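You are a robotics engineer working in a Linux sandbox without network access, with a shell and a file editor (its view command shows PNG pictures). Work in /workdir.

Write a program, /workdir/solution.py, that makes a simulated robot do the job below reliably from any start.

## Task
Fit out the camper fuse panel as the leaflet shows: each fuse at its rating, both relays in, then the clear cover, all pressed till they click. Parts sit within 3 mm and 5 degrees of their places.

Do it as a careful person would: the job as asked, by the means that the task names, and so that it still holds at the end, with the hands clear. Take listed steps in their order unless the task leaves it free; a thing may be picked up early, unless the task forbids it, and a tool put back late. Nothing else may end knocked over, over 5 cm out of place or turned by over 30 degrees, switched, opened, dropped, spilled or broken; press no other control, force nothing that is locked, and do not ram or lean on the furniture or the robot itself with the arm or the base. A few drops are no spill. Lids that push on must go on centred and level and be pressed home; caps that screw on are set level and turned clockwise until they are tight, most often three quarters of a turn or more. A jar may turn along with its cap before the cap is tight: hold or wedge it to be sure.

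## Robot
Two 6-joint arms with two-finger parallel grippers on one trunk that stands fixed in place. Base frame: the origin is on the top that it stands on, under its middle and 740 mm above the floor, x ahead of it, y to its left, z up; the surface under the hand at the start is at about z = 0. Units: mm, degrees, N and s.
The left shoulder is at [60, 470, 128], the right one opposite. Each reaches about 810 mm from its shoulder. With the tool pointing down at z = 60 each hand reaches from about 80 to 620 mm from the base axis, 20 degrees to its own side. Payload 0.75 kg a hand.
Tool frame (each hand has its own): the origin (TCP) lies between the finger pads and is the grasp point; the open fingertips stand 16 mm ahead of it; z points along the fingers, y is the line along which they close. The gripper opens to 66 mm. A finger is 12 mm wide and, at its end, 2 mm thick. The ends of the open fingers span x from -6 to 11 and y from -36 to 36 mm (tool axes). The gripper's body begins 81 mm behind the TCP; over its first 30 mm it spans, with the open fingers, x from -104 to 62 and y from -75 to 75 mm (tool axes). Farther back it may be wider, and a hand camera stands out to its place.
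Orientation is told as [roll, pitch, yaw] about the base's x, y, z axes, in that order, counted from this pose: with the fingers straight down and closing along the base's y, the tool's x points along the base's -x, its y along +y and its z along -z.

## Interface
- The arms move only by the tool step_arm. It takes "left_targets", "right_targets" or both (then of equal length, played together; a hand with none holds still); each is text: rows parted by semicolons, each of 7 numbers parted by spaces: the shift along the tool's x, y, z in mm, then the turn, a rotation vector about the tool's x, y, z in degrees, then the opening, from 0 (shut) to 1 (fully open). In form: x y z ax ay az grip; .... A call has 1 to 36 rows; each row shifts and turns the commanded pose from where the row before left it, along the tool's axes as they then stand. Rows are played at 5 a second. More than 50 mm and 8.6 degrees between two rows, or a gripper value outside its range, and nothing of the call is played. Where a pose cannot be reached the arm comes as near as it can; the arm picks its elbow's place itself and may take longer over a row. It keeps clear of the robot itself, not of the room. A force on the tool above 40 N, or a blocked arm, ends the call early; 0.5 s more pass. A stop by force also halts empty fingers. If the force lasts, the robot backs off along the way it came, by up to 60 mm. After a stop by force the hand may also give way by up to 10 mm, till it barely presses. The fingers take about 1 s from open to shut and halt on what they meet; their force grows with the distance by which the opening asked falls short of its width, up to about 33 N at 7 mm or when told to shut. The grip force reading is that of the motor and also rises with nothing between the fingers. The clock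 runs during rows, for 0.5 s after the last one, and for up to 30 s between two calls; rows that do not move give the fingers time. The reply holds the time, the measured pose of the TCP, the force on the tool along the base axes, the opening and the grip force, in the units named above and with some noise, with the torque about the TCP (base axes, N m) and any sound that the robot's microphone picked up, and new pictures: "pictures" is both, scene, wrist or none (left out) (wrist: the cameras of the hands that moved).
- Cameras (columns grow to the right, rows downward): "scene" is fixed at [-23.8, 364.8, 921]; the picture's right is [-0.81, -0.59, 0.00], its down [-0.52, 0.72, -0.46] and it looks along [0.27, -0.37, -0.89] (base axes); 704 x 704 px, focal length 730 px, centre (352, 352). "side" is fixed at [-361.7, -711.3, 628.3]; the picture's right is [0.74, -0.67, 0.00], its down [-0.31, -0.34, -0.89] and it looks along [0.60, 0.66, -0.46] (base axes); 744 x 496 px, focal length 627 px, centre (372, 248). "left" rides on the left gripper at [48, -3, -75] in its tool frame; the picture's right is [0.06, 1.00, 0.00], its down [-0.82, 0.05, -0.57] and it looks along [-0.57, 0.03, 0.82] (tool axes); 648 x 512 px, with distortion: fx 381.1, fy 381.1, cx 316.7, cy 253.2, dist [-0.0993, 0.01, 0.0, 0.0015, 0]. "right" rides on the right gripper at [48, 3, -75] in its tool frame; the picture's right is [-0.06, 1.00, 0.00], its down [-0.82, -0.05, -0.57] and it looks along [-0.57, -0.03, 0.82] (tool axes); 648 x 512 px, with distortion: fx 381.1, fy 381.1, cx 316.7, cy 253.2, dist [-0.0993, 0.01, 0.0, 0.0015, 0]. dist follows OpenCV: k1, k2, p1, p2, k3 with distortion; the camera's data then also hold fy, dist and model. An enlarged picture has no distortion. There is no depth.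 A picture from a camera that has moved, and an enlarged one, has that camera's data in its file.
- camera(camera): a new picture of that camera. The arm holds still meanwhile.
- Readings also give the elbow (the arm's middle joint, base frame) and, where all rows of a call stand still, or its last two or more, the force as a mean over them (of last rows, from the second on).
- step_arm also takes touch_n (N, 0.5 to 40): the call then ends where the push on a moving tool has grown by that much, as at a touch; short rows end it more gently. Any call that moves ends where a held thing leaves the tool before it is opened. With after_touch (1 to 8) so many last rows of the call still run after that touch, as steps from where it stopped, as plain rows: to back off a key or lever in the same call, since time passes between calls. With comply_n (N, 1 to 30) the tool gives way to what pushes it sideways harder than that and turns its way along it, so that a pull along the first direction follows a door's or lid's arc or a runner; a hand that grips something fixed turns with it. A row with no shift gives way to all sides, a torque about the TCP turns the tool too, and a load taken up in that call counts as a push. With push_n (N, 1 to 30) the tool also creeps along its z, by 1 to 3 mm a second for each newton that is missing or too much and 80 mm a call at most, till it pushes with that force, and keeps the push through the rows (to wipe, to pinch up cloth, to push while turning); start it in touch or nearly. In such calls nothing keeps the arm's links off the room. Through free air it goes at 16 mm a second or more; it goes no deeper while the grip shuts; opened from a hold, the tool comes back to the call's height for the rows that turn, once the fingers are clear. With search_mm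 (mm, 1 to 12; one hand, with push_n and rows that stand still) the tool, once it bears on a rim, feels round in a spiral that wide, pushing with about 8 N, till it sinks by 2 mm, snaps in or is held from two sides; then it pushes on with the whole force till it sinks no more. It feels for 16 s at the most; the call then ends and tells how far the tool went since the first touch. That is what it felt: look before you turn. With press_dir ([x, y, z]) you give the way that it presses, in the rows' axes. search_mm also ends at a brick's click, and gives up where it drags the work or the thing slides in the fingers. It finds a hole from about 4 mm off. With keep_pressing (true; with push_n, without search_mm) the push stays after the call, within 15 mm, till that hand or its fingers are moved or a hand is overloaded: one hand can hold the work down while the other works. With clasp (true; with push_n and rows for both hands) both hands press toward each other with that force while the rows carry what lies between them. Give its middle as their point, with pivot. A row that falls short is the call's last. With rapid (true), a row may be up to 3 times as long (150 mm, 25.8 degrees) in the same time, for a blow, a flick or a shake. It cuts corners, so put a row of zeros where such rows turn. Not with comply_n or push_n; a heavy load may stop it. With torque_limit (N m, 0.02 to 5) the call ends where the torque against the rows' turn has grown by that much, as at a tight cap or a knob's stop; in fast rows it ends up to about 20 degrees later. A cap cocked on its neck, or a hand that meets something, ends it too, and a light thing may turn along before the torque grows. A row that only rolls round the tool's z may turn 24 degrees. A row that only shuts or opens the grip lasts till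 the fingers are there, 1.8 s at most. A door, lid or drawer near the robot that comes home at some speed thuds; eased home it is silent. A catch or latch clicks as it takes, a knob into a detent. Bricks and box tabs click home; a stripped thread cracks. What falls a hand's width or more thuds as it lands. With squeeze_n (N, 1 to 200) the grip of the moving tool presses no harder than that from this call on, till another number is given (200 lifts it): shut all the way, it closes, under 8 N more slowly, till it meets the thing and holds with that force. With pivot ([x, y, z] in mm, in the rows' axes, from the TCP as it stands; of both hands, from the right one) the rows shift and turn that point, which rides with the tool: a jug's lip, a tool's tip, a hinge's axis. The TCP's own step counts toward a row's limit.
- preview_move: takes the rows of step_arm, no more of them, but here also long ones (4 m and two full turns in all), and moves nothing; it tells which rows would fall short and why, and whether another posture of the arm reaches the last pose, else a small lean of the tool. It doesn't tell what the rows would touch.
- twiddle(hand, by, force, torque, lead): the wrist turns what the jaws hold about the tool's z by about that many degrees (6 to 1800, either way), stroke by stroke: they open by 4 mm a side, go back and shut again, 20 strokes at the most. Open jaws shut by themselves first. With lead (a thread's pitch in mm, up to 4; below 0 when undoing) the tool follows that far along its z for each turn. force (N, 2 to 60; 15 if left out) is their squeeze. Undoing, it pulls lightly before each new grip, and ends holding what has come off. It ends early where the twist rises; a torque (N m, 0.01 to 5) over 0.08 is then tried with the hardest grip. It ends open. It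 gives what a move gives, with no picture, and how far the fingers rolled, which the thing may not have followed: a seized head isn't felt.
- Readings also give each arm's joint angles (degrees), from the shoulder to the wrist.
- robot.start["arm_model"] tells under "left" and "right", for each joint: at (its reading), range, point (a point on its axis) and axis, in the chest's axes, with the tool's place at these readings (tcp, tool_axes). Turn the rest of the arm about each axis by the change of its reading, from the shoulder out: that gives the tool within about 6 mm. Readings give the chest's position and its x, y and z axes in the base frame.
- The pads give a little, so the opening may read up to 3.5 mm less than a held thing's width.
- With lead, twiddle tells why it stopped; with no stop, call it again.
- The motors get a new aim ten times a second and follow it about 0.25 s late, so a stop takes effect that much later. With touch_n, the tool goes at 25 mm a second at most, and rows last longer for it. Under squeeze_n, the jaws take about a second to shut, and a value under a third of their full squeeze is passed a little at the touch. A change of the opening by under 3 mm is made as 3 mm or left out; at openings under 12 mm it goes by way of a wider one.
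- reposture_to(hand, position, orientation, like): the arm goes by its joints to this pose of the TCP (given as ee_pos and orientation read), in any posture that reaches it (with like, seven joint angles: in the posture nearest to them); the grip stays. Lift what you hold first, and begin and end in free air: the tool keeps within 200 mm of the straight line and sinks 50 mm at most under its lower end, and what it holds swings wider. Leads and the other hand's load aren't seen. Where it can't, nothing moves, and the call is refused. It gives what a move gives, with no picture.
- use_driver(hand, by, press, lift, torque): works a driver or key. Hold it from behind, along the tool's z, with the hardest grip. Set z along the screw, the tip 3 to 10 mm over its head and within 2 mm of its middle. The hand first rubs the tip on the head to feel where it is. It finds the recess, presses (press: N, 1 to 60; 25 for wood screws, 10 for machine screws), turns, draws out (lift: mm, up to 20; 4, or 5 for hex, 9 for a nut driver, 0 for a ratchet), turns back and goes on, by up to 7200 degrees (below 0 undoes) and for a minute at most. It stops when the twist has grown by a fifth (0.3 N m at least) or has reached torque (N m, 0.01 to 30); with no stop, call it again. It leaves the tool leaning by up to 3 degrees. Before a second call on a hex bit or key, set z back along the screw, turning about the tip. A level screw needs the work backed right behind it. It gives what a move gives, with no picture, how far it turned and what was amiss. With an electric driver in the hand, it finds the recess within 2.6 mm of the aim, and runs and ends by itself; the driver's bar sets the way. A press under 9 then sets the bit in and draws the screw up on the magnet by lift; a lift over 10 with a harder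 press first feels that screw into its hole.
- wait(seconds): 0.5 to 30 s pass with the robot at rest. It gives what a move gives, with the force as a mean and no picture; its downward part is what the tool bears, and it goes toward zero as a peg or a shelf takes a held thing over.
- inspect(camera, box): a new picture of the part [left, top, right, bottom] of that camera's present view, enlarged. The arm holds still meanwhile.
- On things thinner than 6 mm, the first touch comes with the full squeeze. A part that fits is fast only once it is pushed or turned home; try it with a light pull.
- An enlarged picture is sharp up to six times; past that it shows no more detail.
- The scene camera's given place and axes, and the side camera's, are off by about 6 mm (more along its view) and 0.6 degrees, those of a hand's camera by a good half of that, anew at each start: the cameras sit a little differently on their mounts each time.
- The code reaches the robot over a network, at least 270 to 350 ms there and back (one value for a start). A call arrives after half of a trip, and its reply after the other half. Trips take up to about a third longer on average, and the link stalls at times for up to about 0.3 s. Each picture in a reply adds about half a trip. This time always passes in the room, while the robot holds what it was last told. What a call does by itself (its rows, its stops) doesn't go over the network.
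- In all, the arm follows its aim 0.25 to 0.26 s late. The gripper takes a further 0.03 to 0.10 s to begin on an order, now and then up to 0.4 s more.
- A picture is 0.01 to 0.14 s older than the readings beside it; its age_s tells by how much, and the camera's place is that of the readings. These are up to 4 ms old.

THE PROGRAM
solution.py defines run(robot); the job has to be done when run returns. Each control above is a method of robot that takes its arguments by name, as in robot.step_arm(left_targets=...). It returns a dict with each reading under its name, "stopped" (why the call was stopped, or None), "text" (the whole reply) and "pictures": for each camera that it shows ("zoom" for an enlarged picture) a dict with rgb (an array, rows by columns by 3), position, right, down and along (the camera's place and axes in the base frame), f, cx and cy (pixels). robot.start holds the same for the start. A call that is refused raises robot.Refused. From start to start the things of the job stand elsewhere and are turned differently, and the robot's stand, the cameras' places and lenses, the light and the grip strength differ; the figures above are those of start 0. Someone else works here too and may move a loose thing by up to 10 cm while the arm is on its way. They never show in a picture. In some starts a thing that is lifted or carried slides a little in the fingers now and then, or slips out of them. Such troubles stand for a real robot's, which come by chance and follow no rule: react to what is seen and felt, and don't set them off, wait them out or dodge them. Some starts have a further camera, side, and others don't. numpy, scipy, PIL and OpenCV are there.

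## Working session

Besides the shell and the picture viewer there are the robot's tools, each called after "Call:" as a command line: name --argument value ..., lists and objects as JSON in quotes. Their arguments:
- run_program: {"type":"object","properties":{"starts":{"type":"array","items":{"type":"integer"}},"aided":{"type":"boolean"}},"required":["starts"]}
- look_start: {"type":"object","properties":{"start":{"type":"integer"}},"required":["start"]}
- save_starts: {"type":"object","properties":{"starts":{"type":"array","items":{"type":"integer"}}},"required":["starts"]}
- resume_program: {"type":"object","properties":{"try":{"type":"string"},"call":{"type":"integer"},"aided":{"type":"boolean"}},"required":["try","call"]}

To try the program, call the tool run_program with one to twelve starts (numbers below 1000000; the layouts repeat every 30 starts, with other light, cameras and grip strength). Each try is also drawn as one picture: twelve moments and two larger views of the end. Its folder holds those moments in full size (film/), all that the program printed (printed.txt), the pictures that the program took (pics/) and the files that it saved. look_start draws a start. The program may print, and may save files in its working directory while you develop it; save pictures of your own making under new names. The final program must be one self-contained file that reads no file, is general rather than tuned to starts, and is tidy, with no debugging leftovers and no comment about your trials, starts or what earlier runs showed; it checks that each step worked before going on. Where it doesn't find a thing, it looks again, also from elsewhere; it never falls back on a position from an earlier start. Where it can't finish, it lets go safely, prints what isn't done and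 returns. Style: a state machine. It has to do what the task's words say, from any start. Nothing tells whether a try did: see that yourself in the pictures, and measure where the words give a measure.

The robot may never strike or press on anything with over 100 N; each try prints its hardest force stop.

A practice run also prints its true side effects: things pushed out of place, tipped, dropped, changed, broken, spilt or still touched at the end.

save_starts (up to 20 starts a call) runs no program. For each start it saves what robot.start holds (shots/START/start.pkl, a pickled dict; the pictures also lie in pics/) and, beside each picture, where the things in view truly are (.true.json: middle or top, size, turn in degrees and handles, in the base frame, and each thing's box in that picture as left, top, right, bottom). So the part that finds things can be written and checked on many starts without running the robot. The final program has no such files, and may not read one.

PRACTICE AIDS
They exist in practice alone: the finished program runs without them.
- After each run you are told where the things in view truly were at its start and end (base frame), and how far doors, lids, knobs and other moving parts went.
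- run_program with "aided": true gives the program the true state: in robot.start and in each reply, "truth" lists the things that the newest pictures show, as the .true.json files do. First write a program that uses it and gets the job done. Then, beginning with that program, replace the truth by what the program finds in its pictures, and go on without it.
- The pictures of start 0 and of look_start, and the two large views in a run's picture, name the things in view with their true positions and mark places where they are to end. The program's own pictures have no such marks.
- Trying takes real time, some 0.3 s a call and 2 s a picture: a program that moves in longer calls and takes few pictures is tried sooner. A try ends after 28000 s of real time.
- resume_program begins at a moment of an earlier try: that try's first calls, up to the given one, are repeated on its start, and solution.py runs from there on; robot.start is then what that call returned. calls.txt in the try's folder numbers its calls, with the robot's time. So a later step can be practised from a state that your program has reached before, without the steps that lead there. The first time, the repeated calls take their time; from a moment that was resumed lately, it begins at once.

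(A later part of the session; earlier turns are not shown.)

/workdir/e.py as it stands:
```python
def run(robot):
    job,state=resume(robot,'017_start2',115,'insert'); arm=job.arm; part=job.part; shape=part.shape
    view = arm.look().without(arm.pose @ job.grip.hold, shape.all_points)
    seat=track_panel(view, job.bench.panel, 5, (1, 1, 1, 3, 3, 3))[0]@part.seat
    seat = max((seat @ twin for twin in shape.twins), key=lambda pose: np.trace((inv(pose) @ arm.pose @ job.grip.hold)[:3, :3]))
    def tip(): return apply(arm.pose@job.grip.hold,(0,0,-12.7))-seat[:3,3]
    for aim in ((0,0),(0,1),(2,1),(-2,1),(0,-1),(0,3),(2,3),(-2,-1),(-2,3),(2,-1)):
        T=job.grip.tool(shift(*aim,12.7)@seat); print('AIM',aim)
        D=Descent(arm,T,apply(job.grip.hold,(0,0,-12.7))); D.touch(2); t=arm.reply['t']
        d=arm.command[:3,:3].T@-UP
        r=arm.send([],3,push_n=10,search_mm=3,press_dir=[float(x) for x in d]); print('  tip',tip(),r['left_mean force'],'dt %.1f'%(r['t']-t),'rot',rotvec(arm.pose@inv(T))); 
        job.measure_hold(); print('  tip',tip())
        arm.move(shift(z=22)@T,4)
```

```bash
cd /workdir; ls; wc -l src/*.py dev.py lib.py e.py; cat src/a_geom.py src/b_view.py src/c_panel.py
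```

```text
base.py
dev.py
dev_old.py
e.py
ed.py
lib.py
m1.py
m2.py
m3.py
m4.py
m5.py
mk.sh
pics
runs
shots
show.py
solution.py
src
start0
t1.py
t10.py
t11.py
t12.py
t13.py
t14.py
t15.py
t16.py
t17.py
t18.py
t19.py
t2.py
t20.py
t21.py
t3.py
t4.py
t4b.py
t5.py
t6.py
t7.py
t8.py
t9.py
v
    68 src/a_geom.py
   148 src/b_view.py
   103 src/c_panel.py
    68 src/d_shape.py
    65 src/e_colour.py
    80 src/f_parts.py
   257 src/g_find.py
    78 src/h_kin.py
   228 src/i_arm.py
    40 src/j_room.py
   108 src/k_bench.py
   167 src/l_plan.py
   136 src/m_moves.py
   343 src/n_job.py
   108 dev.py
    68 lib.py
    13 e.py
  2078 total
import collections
import copy
import functools
import itertools

import cv2
import numpy as np
from scipy.optimize import least_squares
from scipy.spatial.transform import Rotation

# ---------------------------------------------------------------------------
# Poses: 4 x 4 matrices, in mm and degrees
# ---------------------------------------------------------------------------
inv = np.linalg.inv
norm = np.linalg.norm
TOOL_DOWN = np.diag([-1.0, 1.0, -1.0])
UP = np.array([0.0, 0.0, 1.0])


def rot(vector):
    return Rotation.from_rotvec(np.radians(vector)).as_matrix()


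def rotvec(matrix):
    return np.degrees(Rotation.from_matrix(matrix[:3, :3]).as_rotvec())


def frame(turn=(0, 0, 0), shift=(0, 0, 0)):
    """The pose with this turn (a rotation vector or a matrix) and this shift."""
    pose = np.eye(4)
    pose[:3, :3] = turn if np.ndim(turn) == 2 else rot(turn)
    pose[:3, 3] = shift
    return pose


def shift(x=0.0, y=0.0, z=0.0):
    return frame(np.eye(3), (x, y, z))


def flat(x, y, yaw, z=0.0):
    """The pose of something that stands level."""
    return frame((0, 0, yaw), (x, y, z))


def twist(pose):
    """Rotation vector and shift of a pose, as six numbers."""
    return np.r_[rotvec(pose), pose[:3, 3]]


def untwist(six):
    return frame(six[:3], six[3:6])


def apply(pose, points):
    return np.asarray(points, float) @ pose[:3, :3].T + pose[:3, 3]


def yaw_of(pose):
    return np.degrees(np.arctan2(pose[1, 0], pose[0, 0]))


def wrap(angle, period=360.0):
    return (angle + period / 2) % period - period / 2


def between(a, b, share):
    return a @ untwist(twist(inv(a) @ b) * share)


# ---------------------------------------------------------------------------
# Pictures, and fitting the edges of a known shape to them
# ---------------------------------------------------------------------------
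class View:
    """One picture with its lens; `pose` is where its camera is believed to be."""

    def __init__(self, picture):
        self.rgb = picture["rgb"].astype(np.float32)
        self.grey = self.rgb.mean(axis=2)
        self.size = np.array(self.grey.shape[::-1])
        self.focal = np.array([picture["f"], picture.get("fy", picture["f"])], float)
        self.centre = np.array([picture["cx"], picture["cy"]], float) - 0.5
        self.dist = np.array(picture.get("dist", np.zeros(5)), float)
        axes = np.c_[picture["right"], picture["down"], picture["along"]]
        self.told = frame(Rotation.from_matrix(axes).as_matrix(), picture["position"])
        self.pose = self.told
        self.hidden = np.zeros(self.grey.shape, np.uint8)

    def project(self, points):
        """Pixels of points that are given in the camera's axes."""
        xy = points[..., :2] / np.maximum(points[..., 2:], 1.0)
        if self.dist.any():
            k1, k2, p1, p2, k3 = self.dist
            x, y = xy[..., 0], xy[..., 1]
            r2 = np.minimum(x * x + y * y, 2.0)
            gain = 1 + r2 * (k1 + r2 * (k2 + r2 * k3))
            xy = np.stack([x * gain + 2 * p1 * x * y + p2 * (r2 + 2 * x * x),
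                           y * gain + 2 * p2 * x * y + p1 * (r2 + 2 * y * y)], -1)
        return xy * self.focal + self.centre

    def pixels(self, pose, points):
        """Pixels of the points of a thing with this pose in the room."""
        return self.project(apply(inv(self.pose) @ pose, points))

    def rays(self, pixels):
        pixels = (np.asarray(pixels, float) - self.centre) / self.focal
        xy = cv2.undistortPoints(pixels.reshape(-1, 1, 2), np.eye(3), self.dist)[:, 0]
        return np.c_[xy, np.ones(len(xy))]

    def ground(self, pixels, z):
        """Where the rays through these pixels meet the level z."""
        rays = self.rays(pixels) @ self.pose[:3, :3].T
        eye = self.pose[:3, 3]
        return eye + rays * ((z - eye[2]) / np.minimum(rays[:, 2:], -0.05))

    def shows(self, pixels, margin=2):
        inside = ((pixels >= margin) & (pixels <= self.size - 1 - margin)).all(-1)
        at = np.clip(np.rint(pixels), 0, self.size - 1).astype(int)
        return inside & (self.hidden[at[..., 1], at[..., 0]] == 0)

    def hide(self, pose, points, margin=0):
        """Marks the hull of these points as something that blocks the view."""
        points = apply(inv(self.pose) @ pose, points)
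        shares = np.linspace(0, 0.5, 9)[:, None, None, None]
        points = (points + shares * (points[:, None] - points)).reshape(-1, 3)
        points = points[(points[:, 2] > 5) & (norm(points[:, :2], axis=1) < 1.9 * points[:, 2])]
        if len(points) > 2:
            outline = cv2.convexHull(np.rint(self.project(points)).astype(np.int32))
            cv2.fillConvexPoly(self.hidden, outline, 1)
            cv2.polylines(self.hidden, [outline], True, 1, int(2 * margin) + 1)

    def without(self, pose, points):
        """A copy in which a thing is hidden, if its pose is known."""
        view = copy.copy(self)
        view.hidden = self.hidden.copy()
        if pose is not None:
            view.hide(pose, points, 3)
        return view

    def plan(self, image, pose, xs, ys, z):
        """The level z of a thing as seen from straight above, and what of it is shown."""
        x, y = np.meshgrid(xs, ys, indexing="ij")
        pixels = self.pixels(pose, np.stack([x, y, np.full_like(x, z)], -1))
        return sample(image, pixels), self.shows(pixels)


def sample(image, pixels):
    pixels = np.asarray(pixels, np.float32)
    grid = pixels if pixels.ndim == 3 else pixels.reshape(-1, 1, 2)
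    values = cv2.remap(image, grid, None, cv2.INTER_LINEAR, borderMode=cv2.BORDER_REPLICATE)
    return values.reshape(pixels.shape[:-1] + image.shape[2:])


def blur(image, sigma):
    return cv2.GaussianBlur(image, (0, 0), sigma)


def corners(low, high):
    return np.array(list(itertools.product(*zip(low, high))), float)


def peak_offset(before, at, after):
    """Where the parabola through three samples peaks, from the middle one."""
    return np.clip(0.5 * (before - after) / np.minimum(before - 2 * at + after, -1e-9), -0.5, 0.5)


def outline_points(polygon, spacing, trim=1.0):
    """Points along a closed polygon, and the direction of the side at each."""
    points, directions = [], []
    for a, b in zip(polygon, np.roll(polygon, -1, axis=0)):
        length = norm(b - a)
        steps = np.linspace(trim, length - trim, max(2, int(length / spacing)))
        points.append(a + np.outer(steps, (b - a) / length))
        directions.append(np.tile((b - a) / length, (len(steps), 1)))
    return np.vstack(points), np.vstack(directions)


def cross_profiles(view, image, pose, points, directions, reach, middle=None):
    """The picture's values across the model's edges; the normals point away from `middle`."""
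    pixels = view.pixels(pose, points)
    along = view.pixels(pose, points + 0.1 * directions) - pixels
    along /= np.maximum(norm(along, axis=1, keepdims=True), 1e-9)
    normals = along[:, ::-1] * [1, -1]
    if middle is not None:
        normals *= np.sign(((pixels - view.pixels(pose, middle)) * normals).sum(1))[:, None]
    grid = pixels[:, None] + np.arange(-reach, reach + 1)[:, None] * normals[:, None]
    values = sum(sample(image, grid + side * along[:, None]) for side in (-1.5, 0, 1.5)) / 3
    return pixels, normals, values, view.shows(grid)


def best_steps(strength, shown, least):
    """Offset of the strongest step in each profile (near ones preferred), and if it counts."""
    count = strength.shape[1]
    offsets = np.arange(count) - (count - 1) / 2
    usable = shown[:, :-2] & shown[:, 2:]
    best = (strength * usable * (1 - 0.4 * (offsets / offsets[-1]) ** 2)).argmax(1)
    at = np.clip(best, 1, count - 2)
    row = np.arange(len(at))
    good = (best == at) & (strength[row, at] > least) & usable[row, at - 1] & usable[row, at + 1]
    return offsets[at] + peak_offset(*(strength[row, at + k] for k in (-1, 0, 1))), good


def solve_pose(view, pose, points, targets, normals, prior, sigma, noise, weights=1.0):
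    """Moves a pose till its points lie on the targets along the normals, held by a prior."""
    sigma = np.asarray(sigma, float)
    for _ in range(4):
        def misfit(six):
            return ((view.pixels(pose @ untwist(six), points) - targets) * normals).sum(1) / noise
        error = misfit(np.zeros(6))
        slope = np.stack([(misfit(step) - error) / 1e-3 for step in 1e-3 * np.eye(6)], 1)
        trust = weights / (1 + (error / 2) ** 2)
        firmness = slope.T @ (slope * trust[:, None]) + np.diag(sigma ** -2)
        pull = slope.T @ (trust * error) + twist(inv(prior) @ pose) / sigma ** 2
        pose = pose @ untwist(-np.linalg.solve(firmness, pull))
    error = ((view.pixels(pose, points) - targets) * normals).sum(1)
    return pose, error, firmness


# ---------------------------------------------------------------------------
# The panel. Its axes: x to the terminals, y toward the first fuse, z up from the bench
# ---------------------------------------------------------------------------
DECK_Z = 29.0
LABEL_Z = 21.0
FUSE_Y = [103.0, 72.0, 41.0, 10.0, -21.0]
RELAY_Y = [-60.0, -100.0]
LABEL = np.array([(x, y, LABEL_Z) for x, y in
                  ((-40.6, -125.1), (-25.5, -125.1), (-25.5, 125.1), (-40.6, 125.1))])
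SLOT_SIZES = [(10.7, 3.8), (9.1, 3.8), (3.8, 9.1)]
RELAY_PINS = [(1.0, 8.4, 1), (1.0, -8.4, 1), (-7.8, 0.0, 1), (9.0, 0.0, 2)]
SLOTS = [(x, y, 0) for y in FUSE_Y for x in (-8.35, 8.35)]
SLOTS += [(x, y + dy, kind) for y in RELAY_Y for x, dy, kind in RELAY_PINS]
BLOOM = 0.25  # pixels by which white spreads into black
SLOT_POINTS = np.array([(x, y, DECK_Z) for x, y, _ in SLOTS])


def slot_template(size, scale, softness):
    """The light rim of a slot, as seen from above."""
    x, y = (np.arange(-n, n + 1) / scale for n in ((np.array(size) / 2 + 1.3) * scale).astype(int))

    def fill(inset):
        return np.outer(*(np.clip((s / 2 - inset - abs(v)) * scale + 0.5, 0, 1)
                          for s, v in zip(size, (x, y))))
    return blur((fill(0) - fill(0.85)).astype(np.float32), softness * scale)


def find_slots(view, pose, reach, scale):
    """Each slot's match with its rim, over a square of this reach round its expected place."""
    steps = int(reach * scale)
    mm_per_pixel = norm((inv(view.pose) @ pose)[:3, 3]) / view.focal[0]
    templates = [slot_template(size, scale, max(0.3, 0.8 * mm_per_pixel)) for size in SLOT_SIZES]
    maps = []
    for x, y, kind in SLOTS:
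        template = templates[kind]
        xs, ys = (np.arange(-n, n + 1) / scale for n in np.array(template.shape) // 2 + steps)
        patch, shown = view.plan(view.grey, pose, x + xs, y + ys, DECK_Z)
        match = cv2.matchTemplate(patch, template, cv2.TM_CCOEFF_NORMED)
        contrast = cv2.matchTemplate(patch, template - template.mean(), cv2.TM_CCORR)
        contrast /= template.var() * template.size
        lost = cv2.matchTemplate((~shown).astype(np.float32), np.ones_like(template), cv2.TM_CCORR)
        maps.append(np.where((lost < 0.5) & (contrast > 25), match, 0))
    return np.array(maps)


def track_panel(view, guess, reach=12.0, sigma=(4, 4, 4, 15, 15, 15)):
    """The panel's pose from a guess within `reach`; with it the slots seen and the firmness."""
    maps = np.maximum(find_slots(view, guess, reach, 2) - 0.3, 0)
    votes = sum(cv2.dilate(m, np.ones((5, 5))) + 0.2 * m for m in maps)
    best = np.array(np.unravel_index(votes.argmax(), votes.shape))
    pose = guess @ shift(*((best - votes.shape[0] // 2) / 2))
    edge_points, edge_directions = outline_points(LABEL, 5.0, 2.0)
    pixels_per_mm = view.focal[0] / norm((inv(view.pose) @ pose)[:3, 3])
    for span, scale, least in ((3.5, 3, 0.55), (1.5, 5, 0.65), (0.8, 6, 0.7)):
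        seen, targets = [], []
        for i, match in enumerate(find_slots(view, pose, span, scale)):
            r, c = np.array(np.unravel_index(match[1:-1, 1:-1].argmax(),
                                             np.array(match.shape) - 2)) + 1
            if match[r, c] > least and match[r - 1:r + 2, c - 1:c + 2].min() > 0:
                offset = np.array([r + peak_offset(*match[r - 1:r + 2, c]),
                                   c + peak_offset(*match[r, c - 1:c + 2])]) - len(match) // 2
                seen.append(i)
                targets.append(view.pixels(pose, SLOT_POINTS[i] + np.r_[offset / scale, 0]))
        pixels, normals, values, shown = cross_profiles(
            view, view.grey, pose, edge_points, edge_directions,
            int(max(4, 0.8 * span * pixels_per_mm)), LABEL.mean(0))
        offsets, good = best_steps(values[:, :-2] - values[:, 2:], shown, 35)
        if len(seen) < 2 or good.sum() < 8:
            return None
        points = np.vstack([np.repeat(SLOT_POINTS[seen], 2, axis=0), edge_points[good]])
        targets = np.vstack([np.repeat(targets, 2, axis=0),
                             (pixels + (offsets[:, None] - BLOOM) * normals)[good]])
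        normals = np.vstack([np.tile(np.eye(2), (len(seen), 1)), normals[good]])
        weights = np.r_[np.ones(2 * len(seen)), np.full(good.sum(), 0.3)]
        pose, error, firmness = solve_pose(view, pose, points, targets, normals, guess, sigma,
                                           0.25 * span, weights)
    if np.median(abs(error)) > 0.5 or np.median(abs(error[:2 * len(seen)])) > 0.6:
        return None
    return pose, seen, firmness


def panel_guesses(view, count=3):
    """Likely poses of the panel anywhere on the bench, by its white strip on a black body."""
    cell = 2.0
    light = np.log(blur(view.rgb.min(axis=2), 0.7) + 15)
    x, y = np.meshgrid(np.arange(-44, 27, cell), np.arange(-134, 135, cell), indexing="ij")
    strip = (x > LABEL[0, 0]) & (x < LABEL[1, 0]) & (abs(y) < LABEL[2, 1])
    template = blur(strip.astype(np.float32), 0.7)
    xs, ys = np.arange(-260, 261, cell), np.arange(-460, 461, cell)
    found = []
    for yaw in range(-60, 61, 2):
        grid = flat(330, -50, yaw)
        image, shown = view.plan(light, grid, xs, ys, LABEL_Z)
        image[~shown] = np.median(light)
        match = cv2.matchTemplate(image, template, cv2.TM_CCOEFF_NORMED)
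        contrast = cv2.matchTemplate(image, template - template.mean(), cv2.TM_CCORR)
        match *= np.clip(contrast / (template.var() * template.size), 0, 1)
        r, c = np.unravel_index(match.argmax(), match.shape)
        found.append((match[r, c], grid @ shift(xs[r] - x[0, 0], ys[c] - y[0, 0])))
    found.sort(key=lambda item: -item[0])
    return [pose for score, pose in found[:count] if score > 0.35]
```

```bash
cd /workdir; cat src/d_shape.py src/e_colour.py src/f_parts.py src/g_find.py
```

```text
# ---------------------------------------------------------------------------
# Parts as sets of rounded boxes, and fitting their outline to pictures
# ---------------------------------------------------------------------------
def box_outline(low, high, radius, eye, spacing):
    """Points on the outline of a rounded box as seen from `eye`, and their edges' directions."""
    low, high = np.add(low, radius), np.subtract(high, radius)
    points, directions = [], []
    for axis in range(3):
        i, j = (axis + 1) % 3, (axis + 2) % 3
        for si, sj in itertools.product((-1, 1), repeat=2):
            corner = np.zeros(3)
            corner[i], corner[j] = (low, high)[si > 0][i], (low, high)[sj > 0][j]
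            sight = eye - corner
            if (si * sight[i] > 0) == (sj * sight[j] > 0):
                continue
            outward = np.cross(np.eye(3)[axis], sight)
            outward *= np.sign(outward[i] * si + outward[j] * sj) / norm(outward)
            count = max(1, int((high[axis] - low[axis]) / spacing))
            steps = low[axis] + (high[axis] - low[axis]) * (np.arange(count) + 0.5) / count
            points.append(corner + radius * outward + np.outer(steps, np.eye(3)[axis]))
            directions.append(np.tile(np.eye(3)[axis], (count, 1)))
    return np.vstack(points), np.vstack(directions)


def crosses_box(points, eye, low, high):
    """Whether the lines of sight through the points pass through a box."""
    rays = points - eye
    rays[abs(rays) < 1e-9] = 1e-9
    ends = np.sort([(np.array(low) - eye) / rays, (np.array(high) - eye) / rays], axis=0)
    return ends[0].max(axis=1) < ends[1].min(axis=1)


def shape_outline(boxes, view, pose, spacing):
    """Outline points of a set of boxes, their edges' directions and their boxes' middles."""
    eye = (inv(pose) @ view.pose)[:3, 3]
    found = []
    for box in boxes:
        points, directions = box_outline(*box, eye, spacing)
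        free = np.ones(len(points), bool)
        for other in boxes:
            if other is not box:
                free &= ~crosses_box(points, eye, other[0], other[1])
        middle = np.tile(np.add(box[0], box[1]) / 2, (len(points), 1))
        found.append(np.hstack([points, directions, middle])[free])
    return np.split(np.vstack(found), 3, axis=1)


def fit_outline(view, image, boxes, pose, sigma, reaches, least):
    """Fits a shape that is lighter than its ground in `image`; the reaches are in mm.

    Returns its pose, and the share of its outline in view that lies on edges.
    """
    prior = pose
    pixels_per_mm = view.focal[0] / norm((inv(view.pose) @ pose)[:3, 3])
    for reach in reaches:
        reach = max(3, int(reach * pixels_per_mm))
        points, directions, middles = shape_outline(boxes, view, pose, 1.0)
        pixels, normals, values, shown = cross_profiles(view, image, pose, points, directions,
                                                        reach, middles)
        offsets, good = best_steps(values[:, :-2] - values[:, 2:], shown, least)
        if good.sum() < 12:
            return prior, 0.0
        pose, error, _ = solve_pose(view, pose, points[good],
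                                    (pixels + offsets[:, None] * normals)[good], normals[good],
                                    prior, sigma, 0.12 * reach)
    close = abs(error) < max(1.0, 0.2 * pixels_per_mm)
    return pose, close.sum() / max(shown[:, reach].sum(), 0.5 * len(points))

# ---------------------------------------------------------------------------
# Colours, with the bench's wood as the reference
# ---------------------------------------------------------------------------
WOOD = np.array([1.0, 0.85, 0.65])
# The cameras' tone curve makes hue and saturation depend on brightness; these
# tables give them at the brightnesses in LEVELS.
LEVELS = [40, 70, 120, 200, 250]
WOOD_SATURATION = [0.45, 0.43, 0.40, 0.34, 0.27]
VIVID_SATURATION = [0.86, 0.79, 0.68, 0.60, 0.48]
HUE_RANGES = {"red": (-20, [7, 8, 10, 12, 13]), "orange": ([7, 8, 10, 12, 13], [22, 25, 29, 35, 40]),
              "yellow": ([31, 32, 34, 38, 42], 75), "green": (80, 165), "blue": (200, 250),
              "purple": (255, 320), "brown": (15, [28.5, 28.5, 28.7, 30.5, 31.5]),
              "wood": ([28.5, 28.5, 28.7, 30.5, 31.5], 42)}


def ramp(values, zero, one):
    return np.clip((values - zero) / (one - zero), 0, 1)


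def bench_colour(views):
    """The commonest colour of the bench in one camera's pictures, red taken as 1."""
    seen = []
    for view in views:
        image, shown = view.plan(view.rgb, np.eye(4), np.arange(100, 480, 4.0),
                                 np.arange(-500, 350, 4.0), 0.0)
        seen.append(image[shown & (image[..., 0] > 70) & (image.max(axis=2) < 250)])
    seen = np.vstack(seen)
    tints = np.log((seen[:, 1:] + 1) / seen[:, :1])
    tint = np.median(tints, axis=0)
    for reach in (0.2, 0.1, 0.06):
        tint = np.median(tints[norm(tints - tint, axis=1) < reach], axis=0)
    return np.r_[1.0, np.exp(tint)]


def tones(view):
    """Hue, saturation and brightness of a picture after white balance."""
    balanced = blur(view.rgb, 0.7) * (WOOD / view.bench).astype(np.float32)
    hue, saturation, value = cv2.split(cv2.cvtColor(balanced, cv2.COLOR_RGB2HSV))
    return wrap(hue - 150) + 150, saturation * value / (value + 4), value


def likeness(view, colour):
    """How much each pixel looks like this colour, from 0 to 1."""
    hue, saturation, value = tones(view)

    def limit(table):
        return np.interp(value, LEVELS, np.broadcast_to(table, len(LEVELS)))

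    paleness = 1 - saturation / limit(WOOD_SATURATION)
    if colour == "grey":
        like = ramp(paleness, 0.15, 0.55) * ramp(value, 35, 75)
    elif colour == "clear":
        like = ramp(paleness, 0.05, 0.45) * ramp(value, 50, 80)
    elif colour == "white":
        like = ramp(paleness, 0.3, 0.6) * ramp(value, 70, 110)
    else:
        low, high = map(limit, HUE_RANGES[colour])
        like = ramp(np.minimum(hue - low, high - hue), -1.5, 1.5) * ramp(saturation * value, 8, 20)
        vivid = ramp(saturation - limit(VIVID_SATURATION), -0.08, 0.08)
        if colour in ("brown", "wood"):
            like *= ramp(paleness, 0.4, 0.2) * (1 - vivid)
        else:
            like *= vivid if colour in ("orange", "yellow") else ramp(saturation, 0.3, 0.5)
    return like.astype(np.float32)

# ---------------------------------------------------------------------------
# The things on the bench
# ---------------------------------------------------------------------------
CUBE_TURNS = [frame(turn) for turn in Rotation.create_group("O").as_matrix().round()]


def surface_points(low, high, spacing):
    axes = [np.linspace(a, b, int((b - a) / spacing) + 2) for a, b in zip(low, high)]
    points = np.array(list(itertools.product(*axes)))
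    return points[((points == low) | (points == high)).any(axis=1)]


class Shape:
    """A body of rounded boxes with its origin under its middle, and the pins below it."""

    def __init__(self, boxes, pins=(), mark=None):
        self.boxes, self.pins, self.mark = boxes, pins, mark
        self.points = np.vstack([corners(low, high) for low, high, _ in boxes])
        self.low, self.high = self.points.min(axis=0), self.points.max(axis=0)
        self.middle, self.size = (self.low + self.high) / 2, self.high - self.low
        self.pin_length = max([-low[2] for low, _ in pins], default=0.0)
        self.all_points = np.vstack([self.points] + [corners(*pin) for pin in pins])
        self.travel = self.pin_length or DECK_Z - LABEL_Z
        self.hull = np.vstack([self.all_points, surface_points(self.low, self.high, 30)])
        self.twins = [np.eye(4)] if mark is not None else [np.eye(4), flat(0, 0, 180)]

    def centre(self, pose):
        return apply(pose, self.middle)

    def placed(self, turn, centre):
        """The pose with this turn that has the body's middle at `centre`."""
        return frame(turn[:3, :3], centre) @ shift(*-self.middle)

    def foot(self, pose):
        """The height of the body's lowest point."""
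        return apply(pose, self.points)[:, 2].min()

    def look_alikes(self):
        """The turns about its middle that leave the body's outline about the same."""
        return [turn for turn in CUBE_TURNS
                if abs(abs(turn[:3, :3]) @ self.size - self.size).max() < 4]


FUSE = Shape([((-14, -3.72, 0), (14, 3.72, 20), 0.5), ((-14.5, -4.45, 18.8), (14.5, 4.45, 21.4), 1.0)],
             [((x - 4, -0.4, -12.7), (x + 4, 0.4, 0)) for x in (-8.35, 8.35)])
RELAY = Shape([((-14, -14, 0), (14, 14, 25), 1.0)],
              [((x - a, y - b, -11), (x + a, y + b, 0)) for x, y, kind in RELAY_PINS
               for a, b in [(3.15, 0.4) if kind == 1 else (0.4, 3.15)]],
              mark=np.array([(1.5, -5.5, 25), (1.5, 5.5, 25), (9.8, 0, 25)]))
COVER = Shape([((-23.1, -126.1, 0), (23.1, 126.1, 40), 1.0)])
HOLDER_Z = 20.0
FUSE_HOLDER = Shape([((-30, -125, 0), (30, 125, HOLDER_Z), 0.0)])
RELAY_HOLDER = Shape([((-30, -65, 0), (30, 65, HOLDER_Z), 0.0)])
# The leaflet stands as a tent; its origin is the middle of its front foot.
LEAFLET_POINTS = np.array([(x, y, z) for y in (-212, 212) for x, z in ((0, 0), (193, 0), (133, 265))])
LEAFLET_SLOPE = frame((0, 26.6, 0))
PANEL_BOXES = [((-42, -131, 0), (28, 131, LABEL_Z)), ((-20, -123, 0), (20, 123, DECK_Z)),
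               ((28, -30, 0), (42, 112, 15)), ((-13, -152, 0), (13, 152, 8))]


class Part:
    """Something to be fitted; `seat` is its pose in the panel's axes when it is home."""

    def __init__(self, name, colour, shape, seat):
        self.name, self.colour, self.shape, self.seat = name, colour, shape, seat
        self.pose = None
        self.rough = True
        self.fitted = False
        self.other_places = []


def parts_in_order():
    """The leaflet's steps: 30, 50, 20, 60 and 40 A along the row, the relays, the cover."""
    ratings = [(30, "green"), (50, "red"), (20, "yellow"), (60, "blue"), (40, "orange")]
    fuses = [Part(f"{amps} A fuse", colour, FUSE, shift(0, y, DECK_Z))
             for (amps, colour), y in zip(ratings, FUSE_Y)]
    relays = [Part(f"{nth} relay", "grey", RELAY, shift(0, y, DECK_Z))
              for nth, y in zip(("first", "second"), RELAY_Y)]
    return fuses + relays + [Part("cover", "clear", COVER, shift(z=LABEL_Z))]

# ---------------------------------------------------------------------------
# Finding things: roughly on a map of the bench, then closely in one picture
# ---------------------------------------------------------------------------
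CELL = 2.5
FIXED = 1e-3
MAP_X, MAP_Y = np.arange(-20, 690, CELL), np.arange(-740, 480, CELL)


def disc(radius):
    return cv2.getStructuringElement(cv2.MORPH_ELLIPSE, (2 * int(radius) + 1,) * 2)


def bench_map(views, colour, z):
    """For each cell of the level z, the evidence for a colour: from -1 to 1, and 0 if unseen."""
    total = count = 0.0
    for view in views:
        like, shown = view.plan(likeness(view, colour), np.eye(4), MAP_X, MAP_Y, z)
        steepness = view.pose[2, 3] / np.hypot(view.pose[2, 3], np.hypot(
            MAP_X[:, None] - view.pose[0, 3], MAP_Y - view.pose[1, 3]))
        weight = shown * (steepness > 0.45) * steepness ** 2
        total, count = total + weight * (2 * like - 1), count + weight
    return (total / np.maximum(count, 0.15)).astype(np.float32)


def spot_area(evidence, low, high, yaws, rim=8.0):
    """The level pose at which a rectangle is best filled and its rim clear, and how well."""
    steps = np.arange(-int((max(norm(low), norm(high)) + rim) / CELL), 1) * CELL
    grid = np.stack(np.meshgrid(*[np.r_[steps, -steps[-2::-1]]] * 2, indexing="ij"), -1)
    best = (-1.0, None)
    for yaw in yaws:
        local = grid @ turn_z(yaw)[:2, :2]
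        beyond = np.maximum(low - local, local - high).max(axis=2)
        inside = ramp(beyond, CELL / 2, -CELL / 2).astype(np.float32)
        template = 2 * inside - (beyond < rim)
        score = cv2.filter2D(evidence, -1, template, borderType=cv2.BORDER_CONSTANT)
        r, c = np.unravel_index(score.argmax(), score.shape)
        if score[r, c] / abs(template).sum() > best[0]:
            best = (score[r, c] / abs(template).sum(), flat(MAP_X[r], MAP_Y[c], yaw))
    return best


def spot_patches(views, colour, radius, z):
    """Places of lone patches of a colour, the clearest first, each with its score."""
    found = []
    core, outer = (disc(r / CELL).astype(np.float32) for r in (radius, radius + 26))
    gap = disc((radius + 18) / CELL)
    outer -= np.pad(gap, (len(outer) - len(gap)) // 2)
    for view in views:
        like = np.maximum(bench_map([view], colour, z), 0)
        like = cv2.morphologyEx(like, cv2.MORPH_CLOSE, disc(2))
        score = cv2.filter2D(like, -1, core / core.sum()) - cv2.filter2D(like, -1, outer / outer.sum())
        score = blur(score, 1.5)
        for r, c in np.argwhere((score == cv2.dilate(score, gap)) & (score > 0.12)):
            place = np.array([MAP_X[r], MAP_Y[c], z])
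            sight = view.pose[:3, 3] - place
            found.append((score[r, c] * (sight[2] / norm(sight)) ** 2, place))
    places = []
    for score, place in sorted(found, key=lambda item: -item[0]):
        if all(norm(place - other) > 28 for _, other in places):
            places.append((score, place))
    return places


def stencil(size, polygons):
    """An image in which the convex hulls of these sets of pixels are filled."""
    image = np.zeros(size[::-1], np.uint8)
    for pixels in polygons:
        hull = cv2.convexHull(np.rint(np.clip(pixels, -2e3, 2e3) * 8).astype(np.int32))
        cv2.fillConvexPoly(image, hull, 1, cv2.LINE_8, 3)
    return image


def match_shape(view, like, shape, poses, reach):
    """The best of these poses, each slid across the line of sight by up to `reach` mm."""
    centre = shape.centre(poses[0])
    depth = apply(inv(view.pose), centre)[2]
    grain = 1.5 if shape.size.max() < 50 else 0.6
    zoom = grain * depth / view.focal[0]
    origin = view.pixels(np.eye(4), centre)
    outlines = [(view.pixels(pose, shape.points) - origin) * zoom for pose in poses]
    half, slack = int(min(abs(np.array(outlines)).max(), 250)) + 5, int(reach * grain)
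    steps = np.arange(-half - slack, half + slack + 1) / zoom
    grid = origin + np.stack(np.meshgrid(steps, steps), -1)
    patch = sample(blur(like, 0.4 / zoom), grid)
    evidence = ((2 * patch - 1) * view.shows(grid)).astype(np.float32)
    best = (-np.inf, None, None, 1)
    for pose, outline in zip(poses, outlines):
        inside = stencil((2 * half + 1,) * 2, [outline + half])
        around = cv2.dilate(inside, disc(4)) - inside
        score = (cv2.matchTemplate(evidence, inside.astype(np.float32), cv2.TM_CCORR) - 0.5
                 * cv2.matchTemplate(np.maximum(evidence, 0), around.astype(np.float32), cv2.TM_CCORR))
        if score.max() > best[0]:
            best = (score.max(), pose, np.unravel_index(score.argmax(), score.shape), inside.sum())
    score, pose, (r, c), area = best
    pixel = view.pixels(pose, shape.middle) + (np.array([c, r]) - slack) / zoom
    depth = apply(inv(view.pose) @ pose, shape.middle)[2]
    return shape.placed(pose, apply(view.pose, view.rays(pixel)[0] * depth)), score / area


def body_image(view, colour, shape, pose):
    """The likeness to a part's colour, less its faint glow on other things, lettering filled in."""
    like = likeness(view, colour)
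    if shape is FUSE and (like > 0.9).any():
        _, saturation, value = tones(view)
        chroma = saturation * value
        usual = np.percentile(chroma[like > 0.9], 80)
        like *= ramp(chroma, 0.18 * usual, 0.5 * usual)
    pixels_per_mm = view.focal[0] / norm(shape.centre(pose) - view.pose[:3, 3])
    return cv2.morphologyEx(like, cv2.MORPH_CLOSE, disc(1 + 1.2 * pixels_per_mm))


def right_way_up(view, colour, shape, pose):
    """Of the poses with the same outline, the one that the pins and the mark agree with."""
    value = tones(view)[2]
    body = stencil(view.size, [view.pixels(pose, shape.points)])
    if shape is RELAY:
        glare = np.percentile(value[body > 0], 70)
        metal = np.maximum(likeness(view, "yellow"), ramp(value, glare + 25, glare + 45)
                           * (1 - likeness(view, "wood")))
    else:
        metal = 1 - sum(likeness(view, name) for name in ("wood", "brown", colour))
    evidence = (2 * metal - 1) * (view.hidden == 0)

    def agreement(guess):
        eye = (inv(guess) @ view.pose)[:3, 3]
        pins = stencil(view.size, [view.pixels(guess, corners(*pin)) for pin in shape.pins])
        score = evidence[(pins > 0) & ((body == 0) | (eye[2] < 0))].sum()
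        if guess[2, 2] > 0.9:
            score = max(score, 0.0)
        if shape.mark is not None and eye[2] > shape.high[2]:
            middle = shape.mark.mean(axis=0)
            dark, light = (np.median(sample(value, view.pixels(guess, middle + spread * (
                shape.mark - middle)))) for spread in (0.4, -1.1))
            area = cv2.contourArea(view.pixels(guess, shape.mark).astype(np.float32))
            score += 3 * area * (2 * ramp(dark / (light + 1), 0.8, 0.5) - 1)
        return score

    guesses = [shape.placed(pose @ turn, shape.centre(pose)) for turn in shape.look_alikes()]
    return max((guess for guess in guesses if shape is RELAY or guess[2, 2] > -0.7), key=agreement)


def fit_part(view, like, shape, pose, sigma, reaches=(2.5, 1.5, 0.8, 0.5, 0.4)):
    """Fits a part's outline, turning it about its middle; gives its pose and the fit's quality."""
    boxes = [(low - shape.middle, high - shape.middle, radius) for low, high, radius in shape.boxes]
    pose, quality = fit_outline(view, like, boxes, pose @ shift(*shape.middle), sigma, reaches, 0.12)
    return pose @ shift(*-shape.middle), quality


def freedom(pose, axis, turn_about, turn_across, shift_along, shift_across):
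    """How far a fit may move a pose about and along each of its own axes, given one axis."""
    along = abs(np.asarray(axis, float) @ pose[:3, :3]) > 0.7
    return np.r_[np.where(along, turn_about, turn_across), np.where(along, shift_along, shift_across)]


def level(shape, pose):
    """The nearest pose in which the body rests on one of its faces."""
    up = pose[2, :3]
    face = pose[:3, :3] @ (np.sign(up) * (abs(up) == abs(up).max()))
    axis = np.cross(face, (0, 0, 1))
    turn = rot(axis / max(norm(axis), 1e-9) * np.degrees(np.arccos(min(face[2], 1.0))))
    return shape.placed(turn @ pose[:3, :3], shape.centre(pose))


def at_height(view, shape, pose, foot):
    """The pose slid along the line of sight till the body's foot is at this height."""
    sight = shape.centre(pose) - view.pose[:3, 3]
    return shift(*(sight * (foot - shape.foot(pose)) / sight[2])) @ pose


def find_part(view, colour, shape, centre, reach, support):
    """A resting part's pose from a picture of its place, and how well it fits.

    `support` gives the height of what lies under a point.
    """
    rests = [np.eye(4), frame((90, 0, 0))] + [frame((0, 90, 0))] * (shape is FUSE)
    turns = [[flat(0, 0, yaw) @ rest for yaw in range(0, 180, 9)] for rest in rests]
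    like = body_image(view, colour, shape, shape.placed(np.eye(4), centre))
    pose, fill = match_shape(view, like, shape, [shape.placed(turn, centre) for turn in
                                                 turns[0] + turns[1]], reach)
    if fill < 0.25:
        return pose, 0.0
    guesses = []
    for group, foot in itertools.product(turns, (0, shape.pin_length, HOLDER_Z, DECK_Z, DECK_Z + 6)):
        poses = [at_height(view, shape, shape.placed(turn, shape.centre(pose)), foot) for turn in group]
        guess, fill = match_shape(view, like, shape, poses, 6)
        over = foot - support(shape.centre(guess))
        if over == 0 or (group is turns[0] and (0 < over <= shape.pin_length or foot == HOLDER_Z)):
            guesses.append((fill, foot, guess))
    found = []
    for fill, foot, guess in sorted(guesses, key=lambda item: -item[0])[:3]:
        guess, _ = fit_part(view, like, shape, guess, freedom(guess, UP, 8, FIXED, 1, 8), (4, 3, 2, 1))
        guess = at_height(view, shape, right_way_up(view, colour, shape, guess), foot)
        guess, quality = fit_part(view, like, shape, guess, freedom(guess, UP, 5, FIXED, FIXED, 5))
        found.append(((fill + quality) / 2, quality, guess))
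    score, quality, pose = max(found, key=lambda item: item[0], default=(0.0, 0.0, pose))
    if quality < 0.5:
        leaning, ground = pose, support(shape.centre(pose))
        for reaches in ((4, 3, 2.5, 1.5), (1.5, 0.8, 0.5, 0.4)):
            leaning = at_height(view, shape, leaning, np.clip(shape.foot(leaning), ground, ground + 9))
            leaning, other = fit_part(view, like, shape, leaning, (12, 12, 12, 1, 1, 1), reaches)
        if other > max(0.65, quality + 0.3):
            return leaning, other
    return pose, score


def find_cover(view, guess, reach):
    """The pose of the cover where it stands on the bench, and how well it fits."""
    like = likeness(view, "clear")
    pose, fill = match_shape(view, like, COVER, [guess @ flat(0, 0, yaw) for yaw in range(-20, 21, 2)],
                             reach)
    if fill < 0.15:
        return pose, 0.0
    pose = at_height(view, COVER, pose, 0.0)
    return fit_part(view, like, COVER, pose, freedom(pose, UP, 5, FIXED, FIXED, 8), (7, 4, 2.5, 1.5, 1))


def find_again(arm, colour, shape, pose):
    """A part's pose from the hand that is about to take it; None if it isn't there."""
    centre = shape.centre(pose)
    view = arm.look() if shape is COVER else arm.look(centre, 36)
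    if shape is COVER:
        pose, quality = find_cover(view, pose, 12)
        return pose if quality > 0.35 else None
    like = body_image(view, colour, shape, pose)
    poses = [shape.placed(flat(0, 0, yaw) @ pose, centre) for yaw in (0, -5, 5, -10, 10)]
    pose, fill = match_shape(view, like, shape, poses, 12)
    pose, quality = fit_part(view, like, shape, pose, freedom(pose, UP, 4, FIXED, 2, 4))
    return pose if fill > 0.3 and quality > 0.35 else None


def centred(shape, hold):
    """A part's pose in the tool's axes once the fingers have squared and centred it."""
    axis = hold[:3, abs(hold[1, :3]).argmax()]
    turn = rot(np.degrees(np.cross(axis, (0, np.sign(axis[1]), 0)))) @ hold[:3, :3]
    return shape.placed(turn, shape.centre(hold) * [1, 0, 1])


def find_held(arm, colour, shape, hold):
    """A held part's pose in the tool's axes, from where it was before; None if it isn't seen."""
    if shape is COVER:
        arm.look()
        return hold
    view = arm.look(shape.centre(arm.pose @ hold), 32)
    view.hidden[:] = 0
    pose, closing = view.tool @ hold, view.tool[:3, 1]
    like = body_image(view, colour, shape, pose)
    sigma = freedom(pose, closing, 6, 1, 0.7, 4)
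    best, quality = fit_part(view, like, shape, pose, sigma)
    if quality < 0.75:
        poses = [shape.placed(frame(angle * closing) @ pose, shape.centre(pose) + near * view.pose[:3, 2])
                 for near in (0, -5, 5, 10) for angle in (0, -8, 8, -16, 16, -26, 26, -38, 38)]
        pose, _ = match_shape(view, like, shape, poses, 12)
        other, better = fit_part(view, like, shape, pose, sigma, (4, 3, 2.5, 1.5, 0.8, 0.5, 0.4))
        if better > quality + 0.1:
            best, quality = other, better
    return inv(view.tool) @ best if quality > 0.35 else None
```

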